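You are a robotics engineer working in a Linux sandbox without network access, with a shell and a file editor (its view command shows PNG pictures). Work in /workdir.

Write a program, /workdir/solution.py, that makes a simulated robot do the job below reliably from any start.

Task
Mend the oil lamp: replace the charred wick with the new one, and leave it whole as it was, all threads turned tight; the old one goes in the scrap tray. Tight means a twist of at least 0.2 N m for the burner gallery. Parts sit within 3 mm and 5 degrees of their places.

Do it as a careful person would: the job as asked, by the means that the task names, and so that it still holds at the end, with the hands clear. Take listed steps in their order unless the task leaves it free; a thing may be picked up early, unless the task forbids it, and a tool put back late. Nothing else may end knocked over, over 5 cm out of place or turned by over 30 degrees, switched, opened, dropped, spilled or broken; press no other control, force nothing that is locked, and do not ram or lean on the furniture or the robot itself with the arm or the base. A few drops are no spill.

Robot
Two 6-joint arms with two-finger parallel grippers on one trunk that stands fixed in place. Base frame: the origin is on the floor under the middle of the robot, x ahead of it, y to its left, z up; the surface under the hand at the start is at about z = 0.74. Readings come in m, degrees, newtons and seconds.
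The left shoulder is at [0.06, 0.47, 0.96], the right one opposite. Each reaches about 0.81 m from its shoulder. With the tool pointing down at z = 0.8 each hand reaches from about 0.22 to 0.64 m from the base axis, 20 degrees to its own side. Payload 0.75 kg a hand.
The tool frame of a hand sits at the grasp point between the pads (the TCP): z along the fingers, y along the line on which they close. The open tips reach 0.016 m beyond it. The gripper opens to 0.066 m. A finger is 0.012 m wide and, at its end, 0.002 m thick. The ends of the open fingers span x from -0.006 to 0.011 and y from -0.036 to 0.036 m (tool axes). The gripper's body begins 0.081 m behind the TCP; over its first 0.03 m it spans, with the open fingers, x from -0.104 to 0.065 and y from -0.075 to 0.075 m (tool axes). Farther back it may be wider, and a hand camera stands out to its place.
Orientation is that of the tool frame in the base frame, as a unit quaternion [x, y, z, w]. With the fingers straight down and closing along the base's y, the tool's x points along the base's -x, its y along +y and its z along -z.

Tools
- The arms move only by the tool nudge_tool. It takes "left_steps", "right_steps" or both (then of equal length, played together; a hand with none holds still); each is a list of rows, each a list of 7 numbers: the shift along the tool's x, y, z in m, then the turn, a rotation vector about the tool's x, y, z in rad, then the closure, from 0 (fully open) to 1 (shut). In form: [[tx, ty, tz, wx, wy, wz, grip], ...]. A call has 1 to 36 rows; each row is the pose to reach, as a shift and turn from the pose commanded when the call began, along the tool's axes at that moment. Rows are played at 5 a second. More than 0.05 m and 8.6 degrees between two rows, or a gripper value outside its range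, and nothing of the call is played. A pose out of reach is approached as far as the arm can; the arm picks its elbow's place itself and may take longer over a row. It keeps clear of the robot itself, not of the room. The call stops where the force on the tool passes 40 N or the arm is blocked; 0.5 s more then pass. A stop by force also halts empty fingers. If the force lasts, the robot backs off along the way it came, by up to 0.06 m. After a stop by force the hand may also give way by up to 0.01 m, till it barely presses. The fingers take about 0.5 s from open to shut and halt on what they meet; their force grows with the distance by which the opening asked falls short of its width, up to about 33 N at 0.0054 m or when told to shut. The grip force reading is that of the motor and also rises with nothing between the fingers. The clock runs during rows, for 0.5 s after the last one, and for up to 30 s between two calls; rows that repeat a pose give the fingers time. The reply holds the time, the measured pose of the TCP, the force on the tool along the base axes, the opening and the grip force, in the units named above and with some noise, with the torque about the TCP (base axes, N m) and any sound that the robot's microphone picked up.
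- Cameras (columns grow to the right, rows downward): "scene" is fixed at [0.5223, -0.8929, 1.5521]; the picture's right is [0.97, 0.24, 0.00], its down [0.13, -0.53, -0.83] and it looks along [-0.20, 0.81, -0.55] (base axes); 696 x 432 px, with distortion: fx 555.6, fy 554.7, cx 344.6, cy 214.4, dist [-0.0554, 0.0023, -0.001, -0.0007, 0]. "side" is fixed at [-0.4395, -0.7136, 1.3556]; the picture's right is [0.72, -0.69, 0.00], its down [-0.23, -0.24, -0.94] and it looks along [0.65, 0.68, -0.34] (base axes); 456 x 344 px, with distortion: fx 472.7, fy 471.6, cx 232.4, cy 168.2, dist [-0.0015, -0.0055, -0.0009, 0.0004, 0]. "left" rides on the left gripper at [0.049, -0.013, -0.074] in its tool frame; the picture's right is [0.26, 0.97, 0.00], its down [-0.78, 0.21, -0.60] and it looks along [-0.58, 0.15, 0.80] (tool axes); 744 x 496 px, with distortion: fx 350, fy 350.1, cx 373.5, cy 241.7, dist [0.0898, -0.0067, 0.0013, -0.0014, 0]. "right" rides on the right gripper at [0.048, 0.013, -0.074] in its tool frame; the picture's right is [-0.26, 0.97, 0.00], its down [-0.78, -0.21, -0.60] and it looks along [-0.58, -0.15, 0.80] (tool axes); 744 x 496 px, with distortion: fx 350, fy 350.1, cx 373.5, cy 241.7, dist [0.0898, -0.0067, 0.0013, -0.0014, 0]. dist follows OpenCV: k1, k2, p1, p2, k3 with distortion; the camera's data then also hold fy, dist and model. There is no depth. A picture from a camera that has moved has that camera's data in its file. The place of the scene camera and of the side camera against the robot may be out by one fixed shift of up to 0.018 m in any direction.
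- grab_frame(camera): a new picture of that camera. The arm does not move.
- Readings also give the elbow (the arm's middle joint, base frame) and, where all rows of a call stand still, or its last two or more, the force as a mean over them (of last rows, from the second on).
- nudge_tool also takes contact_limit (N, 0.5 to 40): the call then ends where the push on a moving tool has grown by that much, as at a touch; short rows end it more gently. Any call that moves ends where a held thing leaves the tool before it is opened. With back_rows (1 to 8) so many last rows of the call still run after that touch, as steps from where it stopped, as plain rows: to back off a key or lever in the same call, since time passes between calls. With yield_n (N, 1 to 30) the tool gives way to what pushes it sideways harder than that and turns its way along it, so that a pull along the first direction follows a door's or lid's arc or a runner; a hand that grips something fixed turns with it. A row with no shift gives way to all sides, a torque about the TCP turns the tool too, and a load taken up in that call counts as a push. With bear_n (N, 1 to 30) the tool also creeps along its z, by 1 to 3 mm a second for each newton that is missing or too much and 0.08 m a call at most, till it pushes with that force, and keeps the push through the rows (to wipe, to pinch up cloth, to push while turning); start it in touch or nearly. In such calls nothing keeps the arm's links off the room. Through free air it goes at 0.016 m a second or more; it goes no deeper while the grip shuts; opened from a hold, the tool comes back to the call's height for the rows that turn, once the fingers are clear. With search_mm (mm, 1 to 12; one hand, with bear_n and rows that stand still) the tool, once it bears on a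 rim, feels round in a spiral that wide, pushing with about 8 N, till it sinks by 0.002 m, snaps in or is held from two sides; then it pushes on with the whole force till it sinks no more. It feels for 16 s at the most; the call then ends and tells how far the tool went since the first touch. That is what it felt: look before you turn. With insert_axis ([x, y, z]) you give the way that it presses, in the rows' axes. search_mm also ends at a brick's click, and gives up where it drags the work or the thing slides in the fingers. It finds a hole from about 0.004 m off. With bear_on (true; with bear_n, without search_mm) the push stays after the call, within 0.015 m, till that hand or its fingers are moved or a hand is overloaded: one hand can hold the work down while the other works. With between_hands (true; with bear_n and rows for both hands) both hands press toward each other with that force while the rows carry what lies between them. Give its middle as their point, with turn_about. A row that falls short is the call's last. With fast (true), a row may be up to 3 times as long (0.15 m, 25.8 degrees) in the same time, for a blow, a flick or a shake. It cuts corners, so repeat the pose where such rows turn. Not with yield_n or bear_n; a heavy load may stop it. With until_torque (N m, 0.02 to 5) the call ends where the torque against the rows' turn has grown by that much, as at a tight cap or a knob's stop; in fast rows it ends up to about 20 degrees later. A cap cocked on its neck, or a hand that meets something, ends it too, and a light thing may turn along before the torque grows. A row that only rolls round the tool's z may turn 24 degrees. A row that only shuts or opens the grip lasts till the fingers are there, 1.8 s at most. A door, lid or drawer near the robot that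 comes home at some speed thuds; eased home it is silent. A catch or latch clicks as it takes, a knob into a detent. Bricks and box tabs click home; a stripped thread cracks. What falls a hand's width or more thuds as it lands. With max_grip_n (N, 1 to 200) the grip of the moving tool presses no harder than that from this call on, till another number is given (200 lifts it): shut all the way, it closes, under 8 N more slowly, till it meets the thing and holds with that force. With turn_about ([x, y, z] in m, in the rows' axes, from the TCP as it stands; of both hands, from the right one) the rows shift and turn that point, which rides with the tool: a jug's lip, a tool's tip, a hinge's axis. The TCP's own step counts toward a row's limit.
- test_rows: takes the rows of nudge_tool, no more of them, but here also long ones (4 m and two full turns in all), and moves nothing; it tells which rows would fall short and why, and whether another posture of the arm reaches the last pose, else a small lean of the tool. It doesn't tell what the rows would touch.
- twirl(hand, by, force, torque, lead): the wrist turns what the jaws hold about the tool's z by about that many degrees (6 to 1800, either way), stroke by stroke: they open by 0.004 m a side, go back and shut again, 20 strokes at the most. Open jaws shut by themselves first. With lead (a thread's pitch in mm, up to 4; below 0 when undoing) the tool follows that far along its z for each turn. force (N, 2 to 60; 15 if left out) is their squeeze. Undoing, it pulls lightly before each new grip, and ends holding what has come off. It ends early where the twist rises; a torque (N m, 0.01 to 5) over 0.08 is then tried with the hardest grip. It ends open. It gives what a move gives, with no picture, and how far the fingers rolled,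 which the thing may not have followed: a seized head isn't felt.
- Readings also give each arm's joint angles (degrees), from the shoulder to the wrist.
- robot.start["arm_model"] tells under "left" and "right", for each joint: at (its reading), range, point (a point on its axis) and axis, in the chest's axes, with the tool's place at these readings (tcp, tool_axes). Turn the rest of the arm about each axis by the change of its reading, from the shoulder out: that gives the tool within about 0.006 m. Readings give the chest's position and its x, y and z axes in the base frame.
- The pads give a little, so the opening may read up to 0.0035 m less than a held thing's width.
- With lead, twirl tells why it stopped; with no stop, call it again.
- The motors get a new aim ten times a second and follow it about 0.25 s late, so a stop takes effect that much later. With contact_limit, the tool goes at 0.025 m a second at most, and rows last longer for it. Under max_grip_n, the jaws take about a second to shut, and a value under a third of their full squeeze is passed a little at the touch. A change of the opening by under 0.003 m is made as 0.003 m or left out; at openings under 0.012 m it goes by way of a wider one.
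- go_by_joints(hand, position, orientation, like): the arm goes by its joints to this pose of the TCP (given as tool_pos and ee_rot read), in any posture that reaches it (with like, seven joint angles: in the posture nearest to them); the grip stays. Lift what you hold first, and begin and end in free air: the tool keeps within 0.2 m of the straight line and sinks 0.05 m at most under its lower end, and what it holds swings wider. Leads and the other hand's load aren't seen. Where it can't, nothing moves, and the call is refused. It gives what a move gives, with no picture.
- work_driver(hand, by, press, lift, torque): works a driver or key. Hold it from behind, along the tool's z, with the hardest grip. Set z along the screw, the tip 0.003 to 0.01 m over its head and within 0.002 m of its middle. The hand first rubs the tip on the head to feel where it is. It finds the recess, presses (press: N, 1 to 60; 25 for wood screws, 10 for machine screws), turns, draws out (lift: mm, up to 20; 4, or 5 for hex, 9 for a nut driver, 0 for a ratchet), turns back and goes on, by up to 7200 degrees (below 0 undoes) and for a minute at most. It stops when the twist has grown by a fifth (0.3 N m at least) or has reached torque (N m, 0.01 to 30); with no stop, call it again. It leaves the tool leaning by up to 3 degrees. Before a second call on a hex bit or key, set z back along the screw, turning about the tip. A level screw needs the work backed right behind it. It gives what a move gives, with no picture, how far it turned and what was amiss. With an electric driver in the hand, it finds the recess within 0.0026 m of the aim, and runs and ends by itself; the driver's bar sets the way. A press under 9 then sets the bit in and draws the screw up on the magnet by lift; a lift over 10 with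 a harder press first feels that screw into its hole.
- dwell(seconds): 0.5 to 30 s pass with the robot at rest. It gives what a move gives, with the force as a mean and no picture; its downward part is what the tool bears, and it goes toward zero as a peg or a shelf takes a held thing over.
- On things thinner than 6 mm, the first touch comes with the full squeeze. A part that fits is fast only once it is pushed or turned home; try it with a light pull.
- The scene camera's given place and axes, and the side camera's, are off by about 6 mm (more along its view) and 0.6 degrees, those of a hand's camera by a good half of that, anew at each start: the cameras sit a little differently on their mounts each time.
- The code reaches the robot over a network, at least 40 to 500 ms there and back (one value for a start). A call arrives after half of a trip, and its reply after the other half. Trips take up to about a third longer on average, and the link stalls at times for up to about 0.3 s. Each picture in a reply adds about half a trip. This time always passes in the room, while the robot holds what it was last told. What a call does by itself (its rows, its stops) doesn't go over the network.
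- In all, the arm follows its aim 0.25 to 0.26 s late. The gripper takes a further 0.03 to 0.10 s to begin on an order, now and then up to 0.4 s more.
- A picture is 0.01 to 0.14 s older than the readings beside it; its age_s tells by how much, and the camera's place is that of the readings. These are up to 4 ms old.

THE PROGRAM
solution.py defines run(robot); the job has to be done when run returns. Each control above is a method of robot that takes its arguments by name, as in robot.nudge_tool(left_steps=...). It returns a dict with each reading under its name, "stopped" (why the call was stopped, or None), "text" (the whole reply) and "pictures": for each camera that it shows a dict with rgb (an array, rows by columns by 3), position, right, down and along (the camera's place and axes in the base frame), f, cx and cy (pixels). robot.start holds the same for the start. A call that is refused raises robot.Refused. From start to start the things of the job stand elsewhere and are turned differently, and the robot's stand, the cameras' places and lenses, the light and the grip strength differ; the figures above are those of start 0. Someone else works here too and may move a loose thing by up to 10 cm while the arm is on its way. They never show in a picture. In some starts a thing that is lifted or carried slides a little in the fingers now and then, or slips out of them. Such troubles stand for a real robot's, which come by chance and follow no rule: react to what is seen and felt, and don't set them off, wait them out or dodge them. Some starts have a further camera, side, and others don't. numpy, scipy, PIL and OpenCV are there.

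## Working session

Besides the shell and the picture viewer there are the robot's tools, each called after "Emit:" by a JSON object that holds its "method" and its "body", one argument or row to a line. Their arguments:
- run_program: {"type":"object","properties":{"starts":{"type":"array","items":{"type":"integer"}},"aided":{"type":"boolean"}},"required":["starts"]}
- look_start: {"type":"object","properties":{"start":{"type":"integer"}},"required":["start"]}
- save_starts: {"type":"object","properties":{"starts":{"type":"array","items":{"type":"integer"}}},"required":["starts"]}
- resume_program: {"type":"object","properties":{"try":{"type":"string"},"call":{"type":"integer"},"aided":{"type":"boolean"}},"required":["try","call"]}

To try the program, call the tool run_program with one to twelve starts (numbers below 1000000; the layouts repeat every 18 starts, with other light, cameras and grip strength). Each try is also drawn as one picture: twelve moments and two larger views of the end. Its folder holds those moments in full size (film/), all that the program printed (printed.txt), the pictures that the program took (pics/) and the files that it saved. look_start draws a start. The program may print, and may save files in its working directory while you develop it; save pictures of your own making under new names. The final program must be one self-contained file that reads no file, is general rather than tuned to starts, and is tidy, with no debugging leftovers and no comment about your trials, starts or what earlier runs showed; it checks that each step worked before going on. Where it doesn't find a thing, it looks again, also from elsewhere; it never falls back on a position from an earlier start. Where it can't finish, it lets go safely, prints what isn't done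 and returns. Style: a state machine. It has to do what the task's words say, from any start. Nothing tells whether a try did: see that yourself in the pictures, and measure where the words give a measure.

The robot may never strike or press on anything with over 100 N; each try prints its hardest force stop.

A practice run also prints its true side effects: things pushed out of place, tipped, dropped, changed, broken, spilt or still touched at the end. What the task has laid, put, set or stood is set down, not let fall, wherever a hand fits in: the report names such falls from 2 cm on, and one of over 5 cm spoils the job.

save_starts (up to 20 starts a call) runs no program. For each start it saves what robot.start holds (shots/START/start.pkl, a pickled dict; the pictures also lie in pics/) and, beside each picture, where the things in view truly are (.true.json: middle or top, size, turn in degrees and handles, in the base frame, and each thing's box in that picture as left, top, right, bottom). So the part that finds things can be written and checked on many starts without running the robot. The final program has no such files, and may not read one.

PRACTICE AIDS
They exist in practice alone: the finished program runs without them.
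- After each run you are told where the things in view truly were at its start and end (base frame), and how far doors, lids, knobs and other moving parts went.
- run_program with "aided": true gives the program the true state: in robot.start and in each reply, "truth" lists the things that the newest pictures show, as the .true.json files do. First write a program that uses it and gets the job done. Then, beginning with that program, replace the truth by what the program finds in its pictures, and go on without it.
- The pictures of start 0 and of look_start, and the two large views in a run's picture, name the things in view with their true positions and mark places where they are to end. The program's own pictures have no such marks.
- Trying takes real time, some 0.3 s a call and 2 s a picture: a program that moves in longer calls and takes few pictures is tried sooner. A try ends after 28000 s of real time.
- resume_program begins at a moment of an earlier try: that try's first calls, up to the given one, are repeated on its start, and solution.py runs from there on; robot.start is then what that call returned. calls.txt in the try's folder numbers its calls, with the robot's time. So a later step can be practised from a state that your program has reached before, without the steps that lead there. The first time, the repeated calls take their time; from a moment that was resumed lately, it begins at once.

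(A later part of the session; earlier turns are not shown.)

```bash
cd /workdir && cat src/c_arm.py src/d_bench.py
```

```text
# ---------------------------------------------------------------- arms

class Chain:
    """An arm's kinematics as its motors see it; angles in radians."""

    def __init__(self, start, name):
        model, chest = start["arm_model"][name], np.array(start["chest position"])
        self.used = [i for i, axis in enumerate(model["axis"]) if np.linalg.norm(axis) > 0.5]
        self.rest = np.radians(model["at"])[self.used]
        self.limits = np.radians(model["range"])[self.used]
        self.axes = unit(np.array(model["axis"])[self.used])
        self.points = np.array(model["point"])[self.used] + chest
        self.tool = Pose(model["tcp"] + chest, Rotation.from_matrix(np.array(model["tool_axes"]).T).as_matrix())
        self.shoulder = self.points[1]

    def forward(self, q):
        """The tool's pose and the Jacobian at the TCP."""
        link, axes, points = Pose(), [], []
        for axis, point, angle in zip(self.axes, self.points, q - self.rest):
            axes.append(link.R @ axis)
            points.append(link.apply(point))
            turn = rot(axis * angle)
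            link = link @ Pose(point - turn @ point, turn)
        tool = link @ self.tool
        return tool, np.c_[np.cross(axes, tool.p - np.array(points)), axes].T

    def inverse(self, pose, q):
        """The joint angles next to q that give the pose, or None."""
        scale = np.repeat([1.0, 0.2], 3)
        for _ in range(30):
            tool, jacobian = self.forward(q)
            error, jacobian = pose.minus(tool) * scale, jacobian * scale[:, None]
            if np.linalg.norm(error) < 2e-6:
                return q
            step = jacobian.T @ np.linalg.solve(jacobian @ jacobian.T + 2e-6 * np.eye(6), error)
            q = np.clip(q + step * min(1, 0.3 / abs(step).max()), *self.limits.T)
        return None


class Hand:
    """One arm with its gripper and camera. Its poses are the true ones, not those that the motors read.

    The error of the reading (joint zeros, the place of the arm's base, the camera's mount) is learnt from
    the pictures, and the joints' friction from every free move."""
    ERROR_SPREAD = np.r_[np.array([0.7, 0.7, 0.7, 2.5, 3, 3.5]) * DEG, np.array([3, 3, 15]) * MM,
                         np.array([0.6, 0.6, 0.3]) * DEG, [0.4 * MM] * 3, [0.2 * DEG] * 3]
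    ERROR_DRIFT = np.r_[[0.01 * DEG] * 6, [0.05 * MM] * 3, [0.005 * DEG] * 3, np.zeros(6)]
    LOCAL_SPREAD = np.repeat([0.3 * MM, 0.05 * DEG], 3)              # what that leaves unexplained at any one pose
    STIFFNESS = np.array([45.0, 265.0, 227.0, 78.0, 37.0, 16.0])     # N m per rad
    FRICTION = np.array([0.15, 0.9, 0.4, 0.12, 0.2, 0.12]) * DEG     # lag of a joint behind its command
    SHOWN_FRICTION = np.array([0.2, 0.8, 0.8, 0.1, 0.1, 0.04])       # N m
    OPENING = 66 * MM

    def __init__(self, robot, name):
        self.robot, self.name = robot, name
        self.chain = Chain(robot.start, name)
        self.q = self.chain.rest.copy()
        self.command, self.q_command = self.chain.tool, self.q.copy()
        self.reply = robot.start
        self.closure = 0.0
        self.error, self.local = np.zeros(18), np.zeros(6)
        self.lag_middle, self.lag_half = np.zeros(6), self.FRICTION.copy()
        self.first_reach = apart(self.command.p, self.chain.shoulder)
        data = robot.start["pictures"][name]
        self.gain = white_balance(data["rgb"])
        self.stated_mount = self.chain.tool.inv() @ stated_pose(data)
        self.mount, self.mount_quality = fit_mount(Picture(data, self.gain), self.stated_mount, self.gap)

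    # ----- where the hand truly is

    def base(self, error):
        return Pose(error[6:9]).shifted(self.chain.shoulder) @ Pose(R=rot(error[9:12])) @ Pose(-self.chain.shoulder)

    def tool_at(self, q, error, local):
        return (self.base(error) @ self.chain.forward(q + error[:6])[0]).plus(local)

    def camera_jacobian(self, q):
        """How the camera's pose changes with the arm's 18 errors and the 6 local ones."""
        poses = [self.tool_at(q, e[:18], e[18:]) @ self.mount.plus(e[12:18])
                 for e in np.r_[self.error, self.local] + 1e-6 * np.eye(25, 24)]
        return np.stack([pose.minus(poses[-1]) for pose in poses[:-1]], 1) / 1e-6

    @property
    def pose(self):
        return self.tool_at(self.q, self.error, self.local)

    @property
    def gap(self):
        return self.reply[self.name + "_finger_gap"]

    @property
    def wrench(self):
        force = self.reply.get(self.name + "_mean force", self.reply[self.name + "_ft_force"])
        return np.r_[force, self.reply[self.name + "_ft_torque"]]

    @property
    def heading(self):
        return bearing(-self.pose.R[:, 0])

    @property
    def roll(self):
        """How far the wrist is turned from its middle, anticlockwise seen from above."""
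        return self.q[5] * self.roll_sense

    @property
    def roll_sense(self):
        return np.sign(self.chain.forward(self.q)[1][5, 5])

    def azimuth(self, place):
        return bearing(place - self.chain.shoulder)

    def joints_for(self, pose, near=None):
        near = self.q if near is None else near
        q = self.chain.inverse(self.base(self.error).inv() @ pose.plus(-self.local), near + self.error[:6])
        return None if q is None else q - self.error[:6]

    def reaches(self, pose):
        """Whether the pose can be held with the elbow still bent and no joint at its end."""
        q = self.joints_for(pose, self.chain.rest)
        return (q is not None and q[2] > 24 * DEG and abs(q[3]) < 80 * DEG
                and np.all((q > self.chain.limits[:, 0] + 4 * DEG) & (q < self.chain.limits[:, 1] - 4 * DEG)))

    def read(self, reply):
        """Take the joint angles from a reply, sharpened by its finer reading of the TCP's place."""
        self.reply = reply
        q = np.radians(reply[self.name + "_joint angles"])[self.chain.used]
        tool, jacobian = self.chain.forward(q)
        J = jacobian[:3]
        self.q = q + J.T @ np.linalg.solve(J @ J.T + 0.01 * np.eye(3), reply[self.name + "_tool_pos"] - tool.p)

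    def snapshot(self):
        data = self.robot.grab_frame(camera=self.name)["pictures"][self.name]
        q = self.chain.inverse(stated_pose(data) @ self.stated_mount.inv(), self.q)
        self.q = self.q if q is None else q
        picture = Picture(data, self.gain)
        if self.mount_quality < 0.8 and self.closure == 0:
            self.mount, self.mount_quality = max((self.mount, self.mount_quality),
                                                 fit_mount(picture, self.stated_mount, self.gap), key=lambda f: f[1])
        picture.q = self.q
        picture.mask_fingers(self.mount.plus(self.error[12:18]), self.gap)
        self.place(picture)
        return picture

    def place(self, picture):
        picture.tool = self.tool_at(picture.q, self.error, self.local)
        picture.pose = picture.tool @ self.mount.plus(self.error[12:18])

    # ----- motion

    def play(self, commands, **options):
        """Send commanded joint angles, one set a row; tells whether all were played."""
        while commands:
            batch, commands = commands[:36], commands[36:]
            poses = [self.chain.forward(q)[0] for q in batch]
            steps = [self.command.inv() @ pose for pose in poses]
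            rows = [[*map(float, step.p), *map(float, rotvec(step.R)), float(self.closure)] for step in steps]
            self.read(self.robot.nudge_tool(**{self.name + "_steps": rows}, **options))
            self.command, self.q_command = poses[-1], batch[-1]
            if self.reply["stopped"]:
                self.resync()
                return False
        return True

    def resync(self):
        """After a stop the robot holds a command of its own; the motors' torque tells what it is."""
        torque = -self.chain.forward(self.q)[1].T @ self.wrench
        middle, half = self.friction(self.q)
        self.q_command = self.q + middle + half * np.clip(torque / self.SHOWN_FRICTION, -1, 1) + torque / self.STIFFNESS
        self.command = self.chain.forward(self.q_command)[0]

    def friction(self, q):
        """The middle and the half width of the band by which each joint lags behind its command."""
        reach = apart(self.chain.forward(q)[0].p, self.chain.shoulder) - self.first_reach
        shoulder = np.eye(6)[1] * DEG
        return self.lag_middle - 4.75 * reach * shoulder, self.lag_half + 1.75 * reach * shoulder

    def follow(self, poses, push=0.0, hold=3, learn=True):
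        """Go through the poses, a row each, leading every joint by its friction; push is a force to bear down with."""
        targets = [self.q]
        for pose in poses:
            targets.append(self.joints_for(pose, targets[-1]))
            if targets[-1] is None or abs(targets[-1] - targets[-2]).max() > 40 * DEG:
                raise Trouble("a pose is out of the %s arm's reach" % self.name)
        moving = abs(np.array(targets) - self.q).max(0) > 0.02 * DEG
        middle, half = self.friction(self.q)
        side = np.clip((self.q_command - self.q - middle) / half, -1, 1) * moving
        commands, run = [self.q_command], np.zeros(6)
        for before, q in zip(targets, targets[1:]):
            step = (q - before) * moving
            run = np.where(run * step < 0, step, run + step)
            side = np.clip(side + step / (0.04 * DEG), -1, 1)
            middle, half = self.friction(q)
            torque = -push * self.chain.forward(q)[1][2]
            lead = middle + half * np.clip(side + 4 * torque / self.SHOWN_FRICTION, -1, 1) + torque / self.STIFFNESS
            commands += self.between(commands[-1], q + lead)
        if not self.play(commands[1:] + commands[-1:] * hold):
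            raise Trouble("the %s arm was stopped: %s" % (self.name, self.reply["stopped"]))
        if learn and not push:
            miss = np.clip(targets[-1] - self.q, -0.8 * DEG, 0.8 * DEG) * (abs(run) > 0.1 * DEG)
            self.lag_middle += 0.45 * miss
            self.lag_half = np.clip(self.lag_half + 0.2 * miss * np.sign(run), 0.6 * self.FRICTION, 1.6 * self.FRICTION)

    def between(self, start, end):
        """The commands that lead from start to end without too long a row."""
        step = self.chain.forward(end)[0].minus(self.chain.forward(start)[0])
        count = int(max(np.linalg.norm(step[:3]) / 0.044, np.linalg.norm(step[3:]) / (8.2 * DEG))) + 1
        return list(np.linspace(start, end, count + 1)[1:])

    def move(self, *goals, speed=0.12, **options):
        """Go straight from goal to goal, starting and ending each leg gently."""
        poses, start = [], self.pose
        for goal in goals:
            step = goal.minus(start)
            rows = max(np.linalg.norm(step[:3]) / (0.2 * speed), np.linalg.norm(step[3:]) / (7 * DEG))
            shares = np.linspace(0, 1, int(1.15 * rows) + 2)[1:]
            poses += [start.plus(step * (s - 0.08 * np.sin(2 * np.pi * s))) for s in shares]
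            start = goal
        self.follow(poses, **options)

    def settle(self, goal, point=(0, 0, 0), within=0.4 * MM, tries=6):
        """Correct small misses until a point that rides with the tool is where it should be.

        What is right already is left alone, since every joint that moves comes to rest a little at random."""
        axes = rot(UP * self.azimuth(goal.p))
        for _ in range(tries):
            pose = self.pose
            place, turn = pose.apply(np.array(point)), goal.minus(pose)[3:]
            miss = (goal.apply(np.array(point)) - place) @ axes
            wrong = abs(miss) > [within, within, 1.5 * MM]
            askew = np.linalg.norm(turn[:2]) > 0.6 * DEG
            if not wrong.any() and not askew:
                return
            wrong[[0, 2]] = wrong[0] or wrong[2]
            self.follow([pose.turned_about(place, turn * askew).shifted(axes @ (miss * wrong))])

    def lower(self, goal, stride):
        """Go down to the goal in short strides; tells whether something held the hand up."""
        start = self.pose
        step = goal.minus(start)
        for share in np.linspace(0, 1, int(abs(step[2]) / stride) + 2)[1:]:
            aim = start.plus(step * share)
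            self.move(aim, speed=0.025, learn=False)
            if self.pose.p[2] - aim.p[2] > 3.5 * MM or self.wrench[2] > 6.5:
                return True
        return False

    def relax(self):
        """Stop pressing on whatever the hand touches."""
        self.follow([self.pose], hold=1, learn=False)

    def twist(self, angle, **options):
        """Turn the last joint alone, anticlockwise seen from above; tells whether it went all the way."""
        end = self.q_command + np.eye(6)[5] * angle * self.roll_sense
        return self.play(list(np.linspace(self.q_command, end, int(abs(angle) / (8.2 * DEG)) + 2)[1:]), **options)

    def shut(self):
        self.closure = 1.0
        self.play([self.q_command] * 5)

    def open(self, gap=OPENING):
        self.closure = float(np.clip(1 - gap / self.OPENING, 0, 1))
        self.play([self.q_command] * 3)


# ---------------------------------------------------------------- the bench

class Thing:
    """Something on the bench. It rests on another thing or is held by a hand, and moves with that."""

    def __init__(self, name, shape=None, bulk=()):
        self.name, self.shape = name, shape
        self.bulk = np.array(bulk, float).reshape(-1, 2) * MM      # upright cylinders round it: radius, height
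        self.on, self.offset = None, None

    @property
    def pose(self):
        return self.offset if self.on is None else self.on.pose @ self.offset

    def put(self, on, pose):
        self.on, self.offset = on, on.pose.inv() @ pose


class Part(Thing):
    """A part of the lamp. Lengths are given in mm.

    seat: the height of its foot in the lamp; entry: where its foot is when its narrowest fit begins;
    grip: the height over its foot at which the pads take it; width: the opening that they then read."""
    PAD = np.array([2.0, 0, 8.0]) * MM      # the middle of the pads in the tool frame

    def __init__(self, name, shape, seat, entry, grip, width):
        super().__init__(name, shape, [shape.radius / MM, shape.height / MM])
        self.seat, self.entry, self.grip, self.width = seat * MM, entry * MM, grip * MM, width * MM

    def held(self, lean):
        """Its pose in the tool frame when it is taken with the fingers leaning by that much."""
        axes = tool_down(0, lean)
        return Pose(UP * self.grip - axes @ (self.PAD * [self.shape is not GALLERY, 1, 1]), axes).inv()


class Bench:
    """What is known of the board and the things on it, and one Kalman filter for the places of the mat and
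    the lamp (its first five states) and the errors of both arms."""
    GOOD_FIT = 0.45

    def __init__(self, hands):
        self.hands = hands
        self.mat = Thing("mat")
        self.lamp = Thing("lamp", LAMP, [(57, 64), (52, 82), (23, 95), (11, 128)])
        self.tray = Thing("scrap tray", bulk=[(62, 18)])
        self.old_wick = Part("charred wick", WICK, seat=92, entry=128, grip=25, width=27.4)
        self.new_wick = Part("new wick", WICK, seat=92, entry=128, grip=25, width=27.4)
        self.tube = Part("wick tube", TUBE, seat=95, entry=132, grip=18, width=33.4)
        self.spreader = Part("flame spreader", SPREADER, seat=114, entry=128, grip=29, width=30.3)
        self.gallery = Part("burner gallery", GALLERY, seat=87, entry=113, grip=12, width=55.5)
        self.chimney = Part("chimney", CHIMNEY, seat=104, entry=120, grip=110, width=38)
        self.burner = [self.tube, self.spreader, self.gallery, self.chimney]
        self.parts = [self.old_wick, self.new_wick] + self.burner
        for part in [self.old_wick] + self.burner:
            part.on, part.offset = self.lamp, Pose(UP * part.seat)
        self.state = np.zeros(5 + 18 * len(hands))
        self.cov = np.diag(np.r_[0.03, 0.03, 3 * DEG, 0.03, 0.03, np.tile(Hand.ERROR_SPREAD, len(hands))] ** 2)

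    def known(self, without=()):
        return [thing for thing in [self.lamp, self.tray] + self.parts if thing.offset is not None
                and thing not in without]

    def stack(self):
        """The parts that sit in the lamp, from the bottom up."""
        return [part for part in self.parts if part.on is self.lamp]

    def load(self, hand):
        return next((part for part in self.parts if part.on is hand), None)

    # ----- seeing

    def hidden_by(self, things):
        """A test for which points these things hide from an eye."""
        solids = [(thing.shape, thing.pose.inv()) for thing in things if thing.shape]

        def hidden(points, eye):
            return np.any([np.zeros(len(points), bool)]
                          + [shape.hides(into.apply(points), into.apply(eye)) for shape, into in solids], 0)
        return hidden

    def adopt(self, state):
        self.state = state.copy()
        self.mat.offset = Pose(np.r_[state[:2], MAT_Z], rot(UP * state[2]))
        self.lamp.offset = Pose(np.r_[state[3:5], MAT_Z])
        for hand, error in zip(self.hands, self.state[5:].reshape(-1, 18)):
            hand.error = error

    def doubt_lamp(self, spread):
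        self.cov[[3, 4], [3, 4]] += spread ** 2

    def calibrate(self, hand, pictures, rough=False, prior=None):
        """Correct the filter by the edges of the mat and the lamp in these pictures, all at once.

        Tells whether the edges are where they should be; if not, nothing changes."""
        before, size = (self.state, hand.local), len(self.state)
        mean, cov = prior or (self.state, self.cov)
        own, extra = 5 + 18 * self.hands.index(hand) + np.arange(18), 6 * len(pictures)
        prior_info = block_diag(np.linalg.inv(cov), np.diag(np.tile(Hand.LOCAL_SPREAD, len(pictures)) ** -2.0))
        change, maps = np.r_[self.state - mean, np.zeros(extra)], np.zeros((len(pictures), 11, size + extra))
        maps[:, 6:, :5] = np.eye(5)
        for k, picture in enumerate(pictures):
            maps[k][:6, np.r_[own, size + 6 * k + np.arange(6)]] = hand.camera_jacobian(picture.q)
        coarse = list(np.repeat([40, 28, 20, 14, 10, 7, 5], 2)) if rough else []
        for stage, spread in enumerate(coarse + [7, 4, 2, 1, 1]):
            matches, wide = [], stage < len(coarse)
            for picture, hand.local, into in zip(pictures, change[size:].reshape(-1, 6), maps):
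                hand.place(picture)
                jacobian, *rest = match_site(picture, self.mat.pose, self.lamp.pose,
                                             self.hidden_by(self.known([self.lamp])), spread, wide)
                matches.append((jacobian @ into, *rest))
            jacobian, offset, weight, is_mat = map(np.concatenate, zip(*matches))
            step, info = robust_step(jacobian, offset, weight, change, prior_info, spread * (1 if wide else 0.5))
            change = change + step
            self.adopt(mean + change[:size])
        agree = (weight > 0) & (abs(offset) < 1)
        self.last = [(np.sum(agree & kind), np.sum(kind)) for kind in (is_mat, ~is_mat)], change @ prior_info @ change, change
        agreed = (all(np.sum(agree & kind) >= 0.3 * np.sum(kind) - 12 for kind in (is_mat, ~is_mat))
                  and change @ prior_info @ change < 100 + extra * 3)
        if agreed:
            self.cov, hand.local = np.linalg.inv(info)[:size, :size], change[-6:]
            self.cov[own, own] += Hand.ERROR_DRIFT ** 2
        else:
            self.adopt(before[0])
            hand.local = before[1]
        hand.place(pictures[-1])
        return agreed

    def look(self, hand):
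        """Take a picture and find the hand's true pose by it. A lamp that has been moved is found again."""
        picture = hand.snapshot()
        picture.fitted = self.calibrate(hand, [picture])
        if not picture.fitted:
            state, cov = self.state, self.cov.copy()
            lamp = find_lamp(picture, self.mat.pose) or self.lamp.pose
            self.adopt(np.r_[state[:3], lamp.p[:2], state[5:]])
            self.doubt_lamp(20 * MM)
            picture.fitted = self.calibrate(hand, [picture], rough=True)
            if not picture.fitted:
                self.adopt(state)
                self.cov = cov
        return picture

    def fit(self, part, picture, guess, slack, tilt):
        return fit_part(picture, part.shape, guess, np.array(slack) * MM, tilt * DEG, self.hidden_by(self.known([part])))

    def measure(self, part, picture, slack, tilt=0.2):
        """Correct a part's pose by the picture; tells whether it is seen about where it should be."""
        pose, quality = self.fit(part, picture, part.pose, slack, tilt)
        if quality >= self.GOOD_FIT:
            part.put(part.on, pose)
        return quality >= self.GOOD_FIT

    def measure_held(self, part, picture):
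        """Correct a held part's pose by the picture. It has mostly kept its place, but may have slid or swung."""
        pose, quality = self.fit(part, picture, part.pose, (0.7, 0.7, 1.5), 0.5)
        fits = [(pose, quality + 0.05), self.fit(part, picture, part.pose, (2, 2, 3), 2)]
        if max(quality for _, quality in fits) < 0.62:
            pads, across = part.on.pose.apply(Part.PAD), part.on.pose.R[:, 1]
            fits += [self.fit(part, picture, part.pose.turned_about(pads, across * swing * DEG), (3, 3, 5), 2.5)
                     for swing in (0, -3, 3, -7, 7, -12, 12, -18, 18)]
        pose, quality = max(fits, key=lambda fit: fit[1])
        if quality >= self.GOOD_FIT:
            part.put(part.on, pose)
        return quality >= self.GOOD_FIT

    def spot(self, thing, picture):
        """Look for the tray or a part anywhere on the board; tells whether it is found."""
        if thing is self.tray:
            pose = find_tray(picture)
        else:
            others = [other for other in self.known([thing, self.tray]) if other.on not in self.hands]

            def free(foot):
                return on_mat(self.mat.pose, foot) and all(
                    apart(foot, other.pose.p) > other.bulk[0, 0] + 0.5 * thing.shape.radius for other in others)
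            fits = [self.fit(thing, picture, Pose(foot), (2, 2, 0.3), 0.2)
                    for foot in ring_places(picture, thing.shape, MAT_Z, free)]
            pose, quality = max(fits, key=lambda fit: fit[1], default=(None, 0))
            pose = pose if quality >= self.GOOD_FIT else None
        if pose:
            thing.put(self.mat, pose)
        return pose is not None

    # ----- keeping clear

    def clearance(self, poses, gap, load=None, without=()):
        """The least room that the gripper, and the part that it holds, has at these poses of the tool."""
        hull = gripper_hull(gap)
        if load:
            radius, height = load.bulk[0]
            hull = np.vstack([hull] + [load.offset.apply(circle_edges(radius, z, 10 * MM).at) for z in (0, height / 2)])
        points = np.vstack([pose.apply(hull) for pose in poses])
        height = points[:, 2] - MAT_Z
        behind_board = MAT_HALF[0] + 25 * MM + 0.35 * height - self.mat.pose.inv().apply(points)[:, 0]
        room = [np.maximum(behind_board, height - BACKDROP_HEIGHT), np.maximum(*(points[:, [0, 2]] - STAND_CORNER).T)]
        for thing in self.known(without):
            if thing.on not in self.hands:
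                foot = thing.pose.p
                room += [np.maximum(apart(points, foot) - radius, points[:, 2] - foot[2] - top)
                         for radius, top in thing.bulk]
        return np.min(room)

    def stance(self, hand, part, held, foot, lift):
        """The best pose of the tool that has the part, so held, upright at this place, or None."""
        at_lamp = apart(foot, self.lamp.pose.p) < 10 * MM
        without = [part] + ([self.lamp] + self.stack() if at_lamp else [])
        options = []
        for turn in np.array([0, 15, -15, 30, -30, 45, -45, 60, -60, 80, -80]) * DEG:
            pose = Pose(foot, rot(UP * (hand.azimuth(foot) + turn))) @ held.inv()
            room = self.clearance([pose], min(part.width + 18 * MM, Hand.OPENING), without=without)
            if room > 6 * MM:
                options.append((min(room, 22 * MM) - abs(turn) * 8 * MM, pose))
        best = [pose for _, pose in sorted(options, key=lambda option: -option[0])][:4]
        return next((pose for pose in best if hand.reaches(pose) and hand.reaches(pose.raised(lift))), None)

    def route(self, hand, goal):
        """Waypoints that take the hand up, across and down to the goal, no higher than is safe; or None."""
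        start, gap, load = hand.pose, hand.gap, self.load(hand)
        lifts = np.arange(0, 0.27, 0.015)
        ends = [[pose.raised(lift) for lift in lifts if self.clearance([pose.raised(lift)], gap, load) > 12 * MM]
                for pose in (start, goal)]
        for up, over in sorted(((a, b) for a in ends[0] for b in ends[1]), key=lambda ab: ab[0].p[2] + ab[1].p[2]):
            way = [up.plus(over.minus(up) * share) for share in np.linspace(0, 1, 16)[1:-1]]
            if self.clearance(way[::4], gap, load) > 15 * MM and self.clearance(way, gap, load) > 15 * MM:
                return [up, over, goal] if hand.reaches(up) and hand.reaches(over) else None
        return None
```

```bash
cd /workdir && cat src/e_job.py dev/hook.py build.sh
```

```text
# ---------------------------------------------------------------- the job

class State(Enum):
    SURVEY = auto()
    CHOOSE = auto()
    SEARCH = auto()
    GRASP = auto()
    UNSCREW = auto()
    LIFT = auto()
    SET_DOWN = auto()
    INSERT = auto()
    TIGHTEN = auto()
    RECOVER = auto()
    FINISH = auto()


class Job:
    """The state machine. Each state is the method of that name, which returns the next state."""
    MOST_TROUBLES = 12
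    LEANS = np.array([0, 10, 20, 28]) * DEG
    ROLL_LIMIT = 140 * DEG
    THREAD_LENGTH, PITCH = 4 * MM, 2 * MM
    TIGHT = 0.36        # N m as read at the wrist

    def __init__(self, robot):
        self.robot = robot
        self.hands = [Hand(robot, "left"), Hand(robot, "right")]
        self.bench = Bench(self.hands)
        self.hand, self.calibrated = self.hands[0], []
        self.part = self.goal = None        # what is being moved, and what it is to rest on
        self.lean = 0.0
        self.threaded = self.tight = True

    def run(self):
        state, troubles = State.SURVEY, 0
        while state is not State.FINISH and troubles <= self.MOST_TROUBLES:
            try:
                state = getattr(self, state.name.lower())()
            except (Trouble, self.robot.Refused) as trouble:
                print("%s: %s" % (state.name.lower(), trouble))
                state, troubles = State.RECOVER, troubles + 1
        self.finish()

    # ----- getting about

    def travel(self, goal):
        way = self.bench.route(self.hand, goal)
        if way is None:
            raise Trouble("no clear way for the %s hand" % self.hand.name)
        self.hand.move(*way)

    def aside(self, hand, forward=0.24, inward=0.05, heading=0.0):
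        """A pose above everything on the bench, given from the hand's shoulder."""
        side = -np.sign(hand.chain.shoulder[1])
        return Pose(hand.chain.shoulder * [1, 1, 0] + [forward, side * inward, MAT_Z + 0.32], tool_down(side * heading))

    def view(self, aim, turn, back, height, lean=0.0):
        """Go to face a place from that far back, or farther if need be; tells whether there is such a pose."""
        hand = self.hand
        heading = hand.azimuth(aim) + turn
        for extra in lattice(np.arange(0, 0.3, 0.05), [0, 0.06]):
            place = aim * [1, 1, 0] - (back + extra[0]) * ahead(heading - turn / 2) + UP * (MAT_Z + height + extra[1])
            pose = Pose(place, tool_down(heading, lean))
            if self.bench.clearance([pose], hand.gap, self.bench.load(hand)) > 25 * MM and hand.reaches(pose):
                way = self.bench.route(hand, pose)
                if way:
                    hand.move(*way)
                    return True
        return False

    def use(self, hand):
        """Make this the working hand: the other one goes aside, and this one learns its errors."""
        if hand is not self.hand:
            self.travel(self.aside(self.hand))
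            self.hand = hand
        if hand not in self.calibrated:
            self.calibrate()
            self.calibrated.append(hand)

    def calibrate(self):
        """Look at the lamp from several sides, fitting all pictures so far after each one."""
        hand, bench = self.hand, self.bench
        pictures, prior = self.find_board()
        for turn, back, height, lean in ((-25, 0.15, 0.22, 0), (25, 0.14, 0.14, 12), (-50, 0.1, 0.2, 0), (0, 0.1, 0.3, 0)):
            if self.view(bench.lamp.pose.p, turn * DEG, back, height, lean * DEG):
                picture = hand.snapshot()
                if bench.calibrate(hand, pictures + [picture], True, prior):
                    pictures.append(picture)
        if len(pictures) < 3:
            raise Trouble("the %s camera does not make out the lamp" % hand.name)

    def find_board(self):
        """Look from one side after another until the mat and the lamp are made out.

        Gives that picture in a list, and what the filter held before it."""
        hand, bench = self.hand, self.bench
        for forward, inward, heading in ((0.24, 0.17, 60), (0.22, 0.3, 35), (0.2, 0.1, 35), (0.22, 0.36, 75), (0.2, 0.25, 5)):
            hand.move(self.aside(hand, forward, inward, heading * DEG))
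            picture = hand.snapshot()
            if not self.calibrated:
                mat = find_mat(picture)
                lamp = mat and find_lamp(picture, mat)
                if not lamp:
                    continue
                bench.adopt(np.r_[mat.p[:2], 0, lamp.p[:2], bench.state[5:]])
            prior = bench.state, bench.cov
            if bench.calibrate(hand, [picture], rough=True):
                return [picture], prior
        raise Trouble("the lamp is not found")

    def find(self, thing):
        """Look for a thing where it last was, then round there, then all over the board."""
        bench = self.bench
        aims = [bench.mat.pose.apply(np.array([0, y, 0])) for y in (-0.2, -0.1, 0.1, 0.2, -0.28, 0.28, 0)]
        if thing.offset:
            aims = [thing.pose.p + shift for shift in ([0, 0, 0], [0.07, 0, 0], [-0.07, 0, 0])] + aims
        for turn in (0, 35, -35):
            for aim in aims:
                if self.view(aim, turn * DEG, 0.04, 0.22) and bench.spot(thing, bench.look(self.hand)):
                    return
        raise Trouble("the %s is not found" % thing.name)

    # ----- planning

    def rise(self, part, foot):
        """How far a part has to go straight up from this place before it can be carried."""
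        if apart(foot, self.bench.lamp.pose.p) > 10 * MM:
            return 0.08
        return max([LAMP.height] + [other.seat + other.shape.height for other in self.bench.stack()
                                    if other is not part]) + 15 * MM - part.seat

    def way_to_carry(self, part, *feet):
        """The hand and the lean of its fingers that can hold the part at all these places, or None."""
        for lean in self.LEANS[:1] if part is self.bench.gallery else self.LEANS:
            for hand in sorted(self.hands, key=lambda hand: hand is not self.hand):
                if all(self.bench.stance(hand, part, part.held(lean), foot, self.rise(part, foot)) for foot in feet):
                    return hand, lean
        return None

    def end_of(self, part):
        """What the part is to rest on in the end, and where its foot then is."""
        if part is self.bench.old_wick:
            return self.bench.tray, self.bench.tray.pose.p + UP * TRAY_FLOOR
        return self.bench.lamp, self.bench.lamp.pose.p + UP * part.seat

    def free_place(self):
        """A place on the mat for the held part, out of the way, from which it can be taken to its end."""
        bench, part = self.bench, self.part
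        feet = bench.mat.pose.apply(lattice(*(np.arange(-half + 0.035, half - 0.035, 0.015) for half in MAT_HALF), [0]))
        room = np.min([apart(feet, other.pose.p) - other.bulk[0, 0] for other in bench.known([part])], 0) - part.bulk[0, 0]
        from_lamp = apart(feet, bench.lamp.pose.p)
        if part is bench.old_wick:
            cost = np.max([apart(feet, hand.chain.shoulder) for hand in self.hands], 0)
        else:
            cost = abs(from_lamp - (0.27 if part is bench.chimney else 0.13)) + 0.15 * abs(apart(feet, self.hand.chain.shoulder) - 0.36)
        cost += 2 * np.maximum(40 * MM - room, 0)
        for foot in [feet[i] for i in np.argsort(cost) if room[i] > 20 * MM][:150]:
            if (bench.stance(self.hand, part, part.offset, foot, self.rise(part, foot))
                    and self.way_to_carry(part, foot, self.end_of(part)[1])):
                return foot
        raise Trouble("no place to put down the " + part.name)

    # ----- handling

    def holds(self):
        return self.hand.closure == 1 and abs(self.hand.gap - self.part.width) < 3.5 * MM

    def check_hold(self):
        """Make sure that the part is still in the fingers, and see how it sits there."""
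        if not self.holds():
            raise Trouble("the %s has left the fingers" % self.part.name)
        picture = self.bench.look(self.hand)
        if not self.bench.measure_held(self.part, picture):
            print("the %s is hard to make out in the fingers" % self.part.name)
        return picture

    def hover_height(self):
        """How far over its grasp the hand's fingertips are clear of the part and of what it sits among."""
        part = self.part
        top = max(other.pose.p[2] + other.shape.height for other in (self.bench.stack() if part.on is self.bench.lamp else [part]))
        return top + 22 * MM - part.pose.p[2] - part.grip

    def release(self, on, foot):
        """Let go of the part, which stands at this place, draw back and see that it stands there."""
        hand, part = self.hand, self.part
        hand.relax()
        hand.open(part.width + 14 * MM)
        part.put(on, Pose(foot))
        hand.move(hand.pose.raised(self.hover_height()), speed=0.05)
        hand.open()
        return self.bench.measure(part, self.bench.look(hand), (1.5, 1.5, 1.5 if on is self.bench.lamp else 0.3))

    def regrip(self, roll, height):
        """Take the gallery, whose foot is at that height in the lamp, anew with the wrist at this roll."""
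        hand, bench, part = self.hand, self.bench, self.part
        hand.relax()
        hand.open()
        part.on, part.offset = bench.lamp, Pose(UP * height)
        hand.twist(roll - hand.roll)
        bench.doubt_lamp(1.5 * MM)
        bench.look(hand)
        hand.settle(Pose(part.pose.p, rot(UP * hand.heading)) @ part.held(0).inv(), within=0.7 * MM)
        hand.shut()
        if not self.holds():
            raise Trouble("the gallery is not in the fingers")
        part.put(hand, Pose(part.pose.p, rot(UP * hand.heading)))

    def press(self, force=7.0):
        """Bear down on the held part, so that the lamp does not turn with it."""
        self.hand.follow([self.hand.pose], push=force)

    def comes_up(self):
        """Whether the held part follows a short pull; if not, it is let down again."""
        hand = self.hand
        hand.relax()
        start = hand.pose
        hand.move(start.raised(4 * MM), speed=0.02, learn=False)
        if hand.pose.p[2] - start.p[2] > 1.8 * MM and hand.wrench[2] > -8:
            return True
        hand.move(start, speed=0.02, learn=False)
        self.bench.doubt_lamp(2 * MM)
        return False

    # ----- the states

    def survey(self):
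        self.hands[1].move(self.aside(self.hands[1]))
        self.use(self.hands[0])
        picture = self.bench.look(self.hand)
        for thing in (self.bench.tray, self.bench.new_wick):
            if not self.bench.spot(thing, picture):
                self.find(thing)
        return State.CHOOSE

    def choose(self):
        """Decide from where the parts are which one to move next, where to, and with which hand."""
        bench = self.bench
        missing = [part for part in bench.parts if part.on is not self.end_of(part)[0]]
        if not missing:
            return State.FINISH
        in_the_way = [part for part in bench.stack() if bench.old_wick.on is bench.lamp and part is not bench.old_wick]
        self.part = part = in_the_way[-1] if in_the_way else missing[0]
        self.goal, foot = self.end_of(part)
        way = None if in_the_way else self.way_to_carry(part, part.pose.p, foot)
        if way is None:
            self.goal, way = bench.mat, self.way_to_carry(part, part.pose.p)
        if way is None:
            raise Trouble("neither hand can take the " + part.name)
        self.use(way[0])
        self.lean = way[1]
        return State.GRASP

    def search(self):
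        self.find(self.part)
        return State.CHOOSE

    def grasp(self):
        hand, bench, part = self.hand, self.bench, self.part
        for approach in range(2):
            grasp = bench.stance(hand, part, part.held(self.lean), part.pose.p, self.rise(part, part.pose.p))
            if grasp is None:
                return State.CHOOSE
            if approach == 0:
                self.travel(grasp.raised(self.hover_height()))
                before, picture = part.pose, bench.look(hand)
                seen = bench.measure(part, picture, (1, 1, 0.5) if part.on is bench.lamp else (3, 3, 0.3))
                if not seen and part.on is not bench.lamp:
                    return State.CHOOSE if bench.spot(part, picture) else State.SEARCH
                if apart(before.p, part.pose.p) > 10 * MM:
                    return State.CHOOSE
        hand.open(part.width + 18 * MM)
        hand.settle(grasp.raised(self.hover_height()), within=0.8 * MM)
        if hand.lower(grasp.raised(1 * MM), 15 * MM):
            raise Trouble("the fingers met something beside the " + part.name)
        hand.settle(grasp, within=0.8 * MM, tries=2)
        standing = Pose(part.pose.p, rot(UP * hand.heading))
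        hand.shut()
        if not self.holds():
            raise Trouble("the %s is not in the fingers" % part.name)
        self.origin = part.on
        part.put(hand, standing)
        part.offset.p[1] = 0
        return State.UNSCREW if part is bench.gallery and self.threaded else State.LIFT

    def unscrew(self):
        hand, part = self.hand, self.part
        needed, turned = 2 * np.pi * self.THREAD_LENGTH / self.PITCH + 110 * DEG, 0.0
        self.tight = False
        for _ in range(8):
            self.press()
            if turned == 0:
                for step in (5 * DEG, 10 * DEG, 10 * DEG):
                    hand.twist(step)
                    turned += step
            stroke = min(self.ROLL_LIMIT - hand.roll, max(needed - turned, self.ROLL_LIMIT))
            hand.twist(stroke)
            turned += stroke
            if turned > needed - 10 * DEG and self.comes_up():
                self.threaded = False
                part.put(hand, Pose(self.bench.lamp.pose.p + UP * (part.seat + self.THREAD_LENGTH + 4 * MM), rot(UP * hand.heading)))
                return State.LIFT
            self.regrip(-self.ROLL_LIMIT, part.seat + min(turned / (2 * np.pi) * self.PITCH, self.THREAD_LENGTH))
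        raise Trouble("the gallery does not come off its thread")

    def lift(self):
        hand, bench, part = self.hand, self.bench, self.part
        rise = self.rise(part, part.pose.p) if self.origin is bench.lamp else 15 * MM
        top = hand.pose.raised(rise)
        if self.origin is bench.lamp and not self.comes_up():
            raise Trouble("the %s sticks in the lamp" % part.name)
        hand.move(top, speed=0.05)
        bench.doubt_lamp(1 * MM)
        if abs(hand.roll) > 90 * DEG:
            hand.twist(-hand.roll)
        self.check_hold()
        return State.INSERT if self.goal is bench.lamp else State.SET_DOWN

    def set_down(self):
        hand, bench, part = self.hand, self.bench, self.part
        foot = self.free_place() if self.goal is bench.mat else self.end_of(part)[1]
        for approach in range(2):
            pose = bench.stance(hand, part, part.offset, foot, self.rise(part, foot))
            if pose is None:
                self.goal = bench.mat
                return State.SET_DOWN
            if approach == 0:
                self.travel(pose.raised(25 * MM))
                picture = self.check_hold()
        hand.move(pose.raised(5 * MM), speed=0.05)
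        if not hand.lower(pose.raised(-9 * MM), 2.5 * MM):
            raise Trouble("nothing bears the " + part.name)
        if not self.release(self.goal, np.r_[part.pose.p[:2], foot[2]]):
            return State.SEARCH
        return State.CHOOSE

    def insert(self):
        """Lower the part onto the lamp. Where it catches, lift it a little, look, and try again close by."""
        hand, bench, part = self.hand, self.bench, self.part
        guide = {bench.tube: bench.new_wick, bench.gallery: bench.tube}.get(part, bench.lamp)
        rest = part.seat + self.THREAD_LENGTH * (part is bench.gallery)
        pose = bench.stance(hand, part, part.offset, self.end_of(part)[1], self.rise(part, bench.lamp.pose.p))
        if pose is None:
            self.goal = bench.mat
            return State.SET_DOWN
        axes = rot(UP * bearing((pose @ part.offset).R[:, 0]))

        def holding_at(height, shift=0.0):
            centre = (guide if height > part.entry - 6 * MM else bench.lamp).pose.p
            return Pose(np.r_[centre[:2], MAT_Z + height] + shift, axes) @ part.offset.inv()

        self.travel(holding_at(part.seat + self.rise(part, bench.lamp.pose.p)))
        self.check_hold()
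        if hand.lower(holding_at(part.entry + 4 * MM), 10 * MM):
            hand.move(hand.pose.raised(4 * MM), speed=0.03, learn=False)
        for attempt in range(12):
            self.check_hold()
            height = part.pose.p[2] - MAT_Z
            shift = 0.5 * MM * np.sqrt(max(attempt - 1, 0)) * ahead(2.4 * attempt)
            hand.settle(holding_at(height, shift), part.offset.p, tries=6 if height > part.entry else 2)
            caught = (height > part.entry - 3 * MM and hand.lower(hand.pose.raised(part.entry - 4 * MM - height), 4.5 * MM)
                      or hand.lower(holding_at(rest + 3 * MM), 7 * MM) or hand.lower(holding_at(rest - 8 * MM), 3 * MM))
            bench.doubt_lamp(0.7 * MM)
            if caught:
                self.check_hold()
                if part.pose.p[2] - MAT_Z < rest + 2 * MM:
                    break
            hand.move(hand.pose.raised(4 * MM), speed=0.03, learn=False)
        else:
            raise Trouble("the %s does not go into its place" % part.name)
        if part is bench.gallery:
            return State.TIGHTEN
        self.release(bench.lamp, self.end_of(part)[1])
        return State.CHOOSE

    def tighten(self):
        hand, bench, part = self.hand, self.bench, self.part
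        self.threaded, turned = True, 0.0
        for _ in range(8):
            self.press(4.0)
            before = hand.roll
            ran = hand.twist(-self.ROLL_LIMIT - hand.roll, until_torque=0.15)
            turned += before - hand.roll
            if not ran:
                self.press()
                while hand.wrench[5] < self.TIGHT and hand.roll > -self.ROLL_LIMIT - 25 * DEG:
                    hand.twist(-2 * DEG)
                if hand.wrench[5] >= self.TIGHT:
                    self.tight = True
                    break
            self.regrip(self.ROLL_LIMIT, part.seat + max(self.THREAD_LENGTH - turned / (2 * np.pi) * self.PITCH, 0))
        else:
            raise Trouble("the gallery does not get tight")
        hand.relax()
        hand.open()
        hand.twist(-hand.roll)
        bench.doubt_lamp(1.5 * MM)
        self.release(bench.lamp, self.end_of(part)[1])
        return State.CHOOSE

    def recover(self):
        return State.FINISH

    def finish(self):
        hand = self.hand
        hand.open()
        hand.move(hand.pose.raised(0.06), speed=0.05)
        self.travel(self.aside(hand))
        for part in self.bench.parts:
            if part.on is not self.end_of(part)[0]:
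                print("not done: the %s is not in its place" % part.name)


def run(robot):
    Job(robot).run()


# ---- dev only
import pickle as _pk, time as _tm, traceback as _tb
np.set_printoptions(precision=2, suppress=True, linewidth=200, floatmode='fixed')
SNAPS=[]; SPY=None; JOB=None; TAG=['']
class Spy:
    def __init__(s,r): s.r=r; s.start=r.start; s.Refused=r.Refused; s.n=0; s.t=0; s.log=[]; s.truth={}; s.fresh=set(); s.note(r.start)
    def note(s,rep):
        if rep.get('pictures'): s.fresh=set()
        for t in rep.get('truth',[]): s.truth[t['name']]=t; s.fresh.add(t['name'])
        s.t=rep.get('time',s.t)
    def __getattr__(s,k):
        def f(**kw):
            rep=getattr(s.r,k)(**kw); s.n+=1; s.note(rep); s.log.append((k,kw,{a:b for a,b in rep.items() if a!='pictures'}))
            extra=[l for l in rep['text'].split('\n') if not l.startswith(('time','left','right','chest','taken'))]
            if extra or rep['stopped']: P('[%s]'%k,rep['stopped'],extra)
            return rep
        return f
LOG=open('log.txt','w')
def P(*a): print('%3d %5.0f'%(SPY.n,SPY.t),*a,file=LOG,flush=True)
def wrap(cls,name,after):
    f=getattr(cls,name)
    def g(self,*a,**k):
        r=f(self,*a,**k); after(self,r,*a,**k); return r
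    setattr(cls,name,g)
def state_wrap(name):
    f=getattr(Job,name)
    def g(self):
        TAG[0]=name+' '+(self.part.name if self.part and name!='choose' else ''); P('==',TAG[0],self.hand.name,'lean %.0f'%(self.lean/DEG),'->',self.goal and self.goal.name)
        try: return f(self)
        except Exception as e: P('!!',repr(e)); raise
    setattr(Job,name,g)
for _s in State: state_wrap(_s.name.lower())
def _cal(b,ok,hand,pics,rough=False,prior=None):
    c,su,s=b.last; pic=pics[-1]; L=SPY.truth.get('oil lamp')
    P('   cal','ok ' if ok else 'BAD','mat %d/%d lamp %d/%d'%(*c[0],*c[1]),'sur %.0f'%su,'dlamp',s[3:5]*1e3,'local',s[-6:-3]*1e3,'lamp-mat',b.mat.pose.inv().apply(b.lamp.pose.p)[:2]*1e3,'n',len(pics),'err',hand.error[:6]/DEG if len(pics)>1 else '')
    SNAPS.append(dict(n=SPY.n,tag=TAG[0],hand=hand.name,gain=hand.gain,pose=(pic.pose.p,pic.pose.R),tool=(pic.tool.p,pic.tool.R),gap=pic.gap,ok=ok,
      things={t.name:(t.pose.p,t.pose.R,t.on and t.on.name) for t in b.known()+[b.mat]},truth={k:SPY.truth[k] for k in SPY.fresh}))
wrap(Bench,'calibrate',_cal)
TN={'chimney':'lamp chimney','lamp':'oil lamp'}
def true_foot(name):
    t=SPY.truth.get(TN.get(name,name))
    return None if t is None or TN.get(name,name) not in SPY.fresh else np.r_[t['centre'][:2],t['foot_top_z'][0]]
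def _fit(b,r,part,pic,guess,slack,tilt):
    pose,q=r; tf=true_foot(part.name); L=SPY.truth.get('oil lamp'); extra=''
    if tf is not None and L: extra='err %s tilt %s'%((pose.p-b.lamp.pose.p-tf+np.r_[L['centre'][:2],MAT_Z])*1e3,SPY.truth[TN.get(part.name,part.name)]['tilt'])
    rel=pic.tool.inv()@pose
    P('   fit',part.name,'q %.2f'%q,'d',(pose.p-guess.p)*1e3,'axis',pose.R[:2,2]/DEG,'rel lamp',(pose.p-b.lamp.pose.p)*1e3,('in tool %s'%(rel.p*1e3)) if part.on in b.hands else '',extra)
wrap(Bench,'fit',_fit)
def _follow(h,r,poses,push=0.0,**k):
    e=h.pose.minus(poses[-1]); P('      go z %.1f'%((h.pose.p[2]-MAT_Z)*1e3),'off',(e[:3]@rot(UP*h.azimuth(h.pose.p)))*1e3,'%.2f'%(np.linalg.norm(e[3:5])/DEG),'W',h.wrench,'gap %.1f'%(h.gap*1e3),'push' if push else '')
wrap(Hand,'follow',_follow)
wrap(Hand,'twist',lambda h,r,a,**k:P('      twist %.0f roll %.1f'%(a/DEG,h.roll/DEG),'z %.1f'%((h.pose.p[2]-MAT_Z)*1e3),'W',h.wrench,'gap %.1f'%(h.gap*1e3),k or '',r))
wrap(Hand,'shut',lambda h,r:P('      shut gap %.1f'%(h.gap*1e3),'grip',h.reply[h.name+'_finger_force'],'W',h.wrench))
wrap(Hand,'lower',lambda h,r,g,s:P('     lower ->',r))
wrap(Bench,'spot',lambda b,r,t,p:P('   spot',t.name,r,r and t.pose.p*1e3))
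def _look(b,r,hand,rough=False):
    if SPY.truth: P('       truth',[(k.split()[-1],*(np.array(SPY.truth[k]['centre'])*1e3).round().astype(int).tolist(),int(SPY.truth[k]['yaw'])) for k in ('oil lamp','burner gallery') if k in SPY.fresh])
wrap(Bench,'look',_look)
def run(robot):
    global SPY,JOB
    SPY=Spy(robot)
    try: JOB=Job(SPY); JOB.run()
    except Exception: P(_tb.format_exc()); raise
    finally: _pk.dump((SNAPS,SPY.log,{k:v for k,v in robot.start.items() if k!='pictures'}),open('log.pkl','wb')); print('calls',SPY.n,'time',SPY.t,'cpu %.0f'%_tm.process_time())
#!/bin/bash
# build.sh [dev files...]
cd /workdir; cat src/*.py "$@" > solution.py; python3 -c "import ast;ast.parse(open('solution.py').read())"
```

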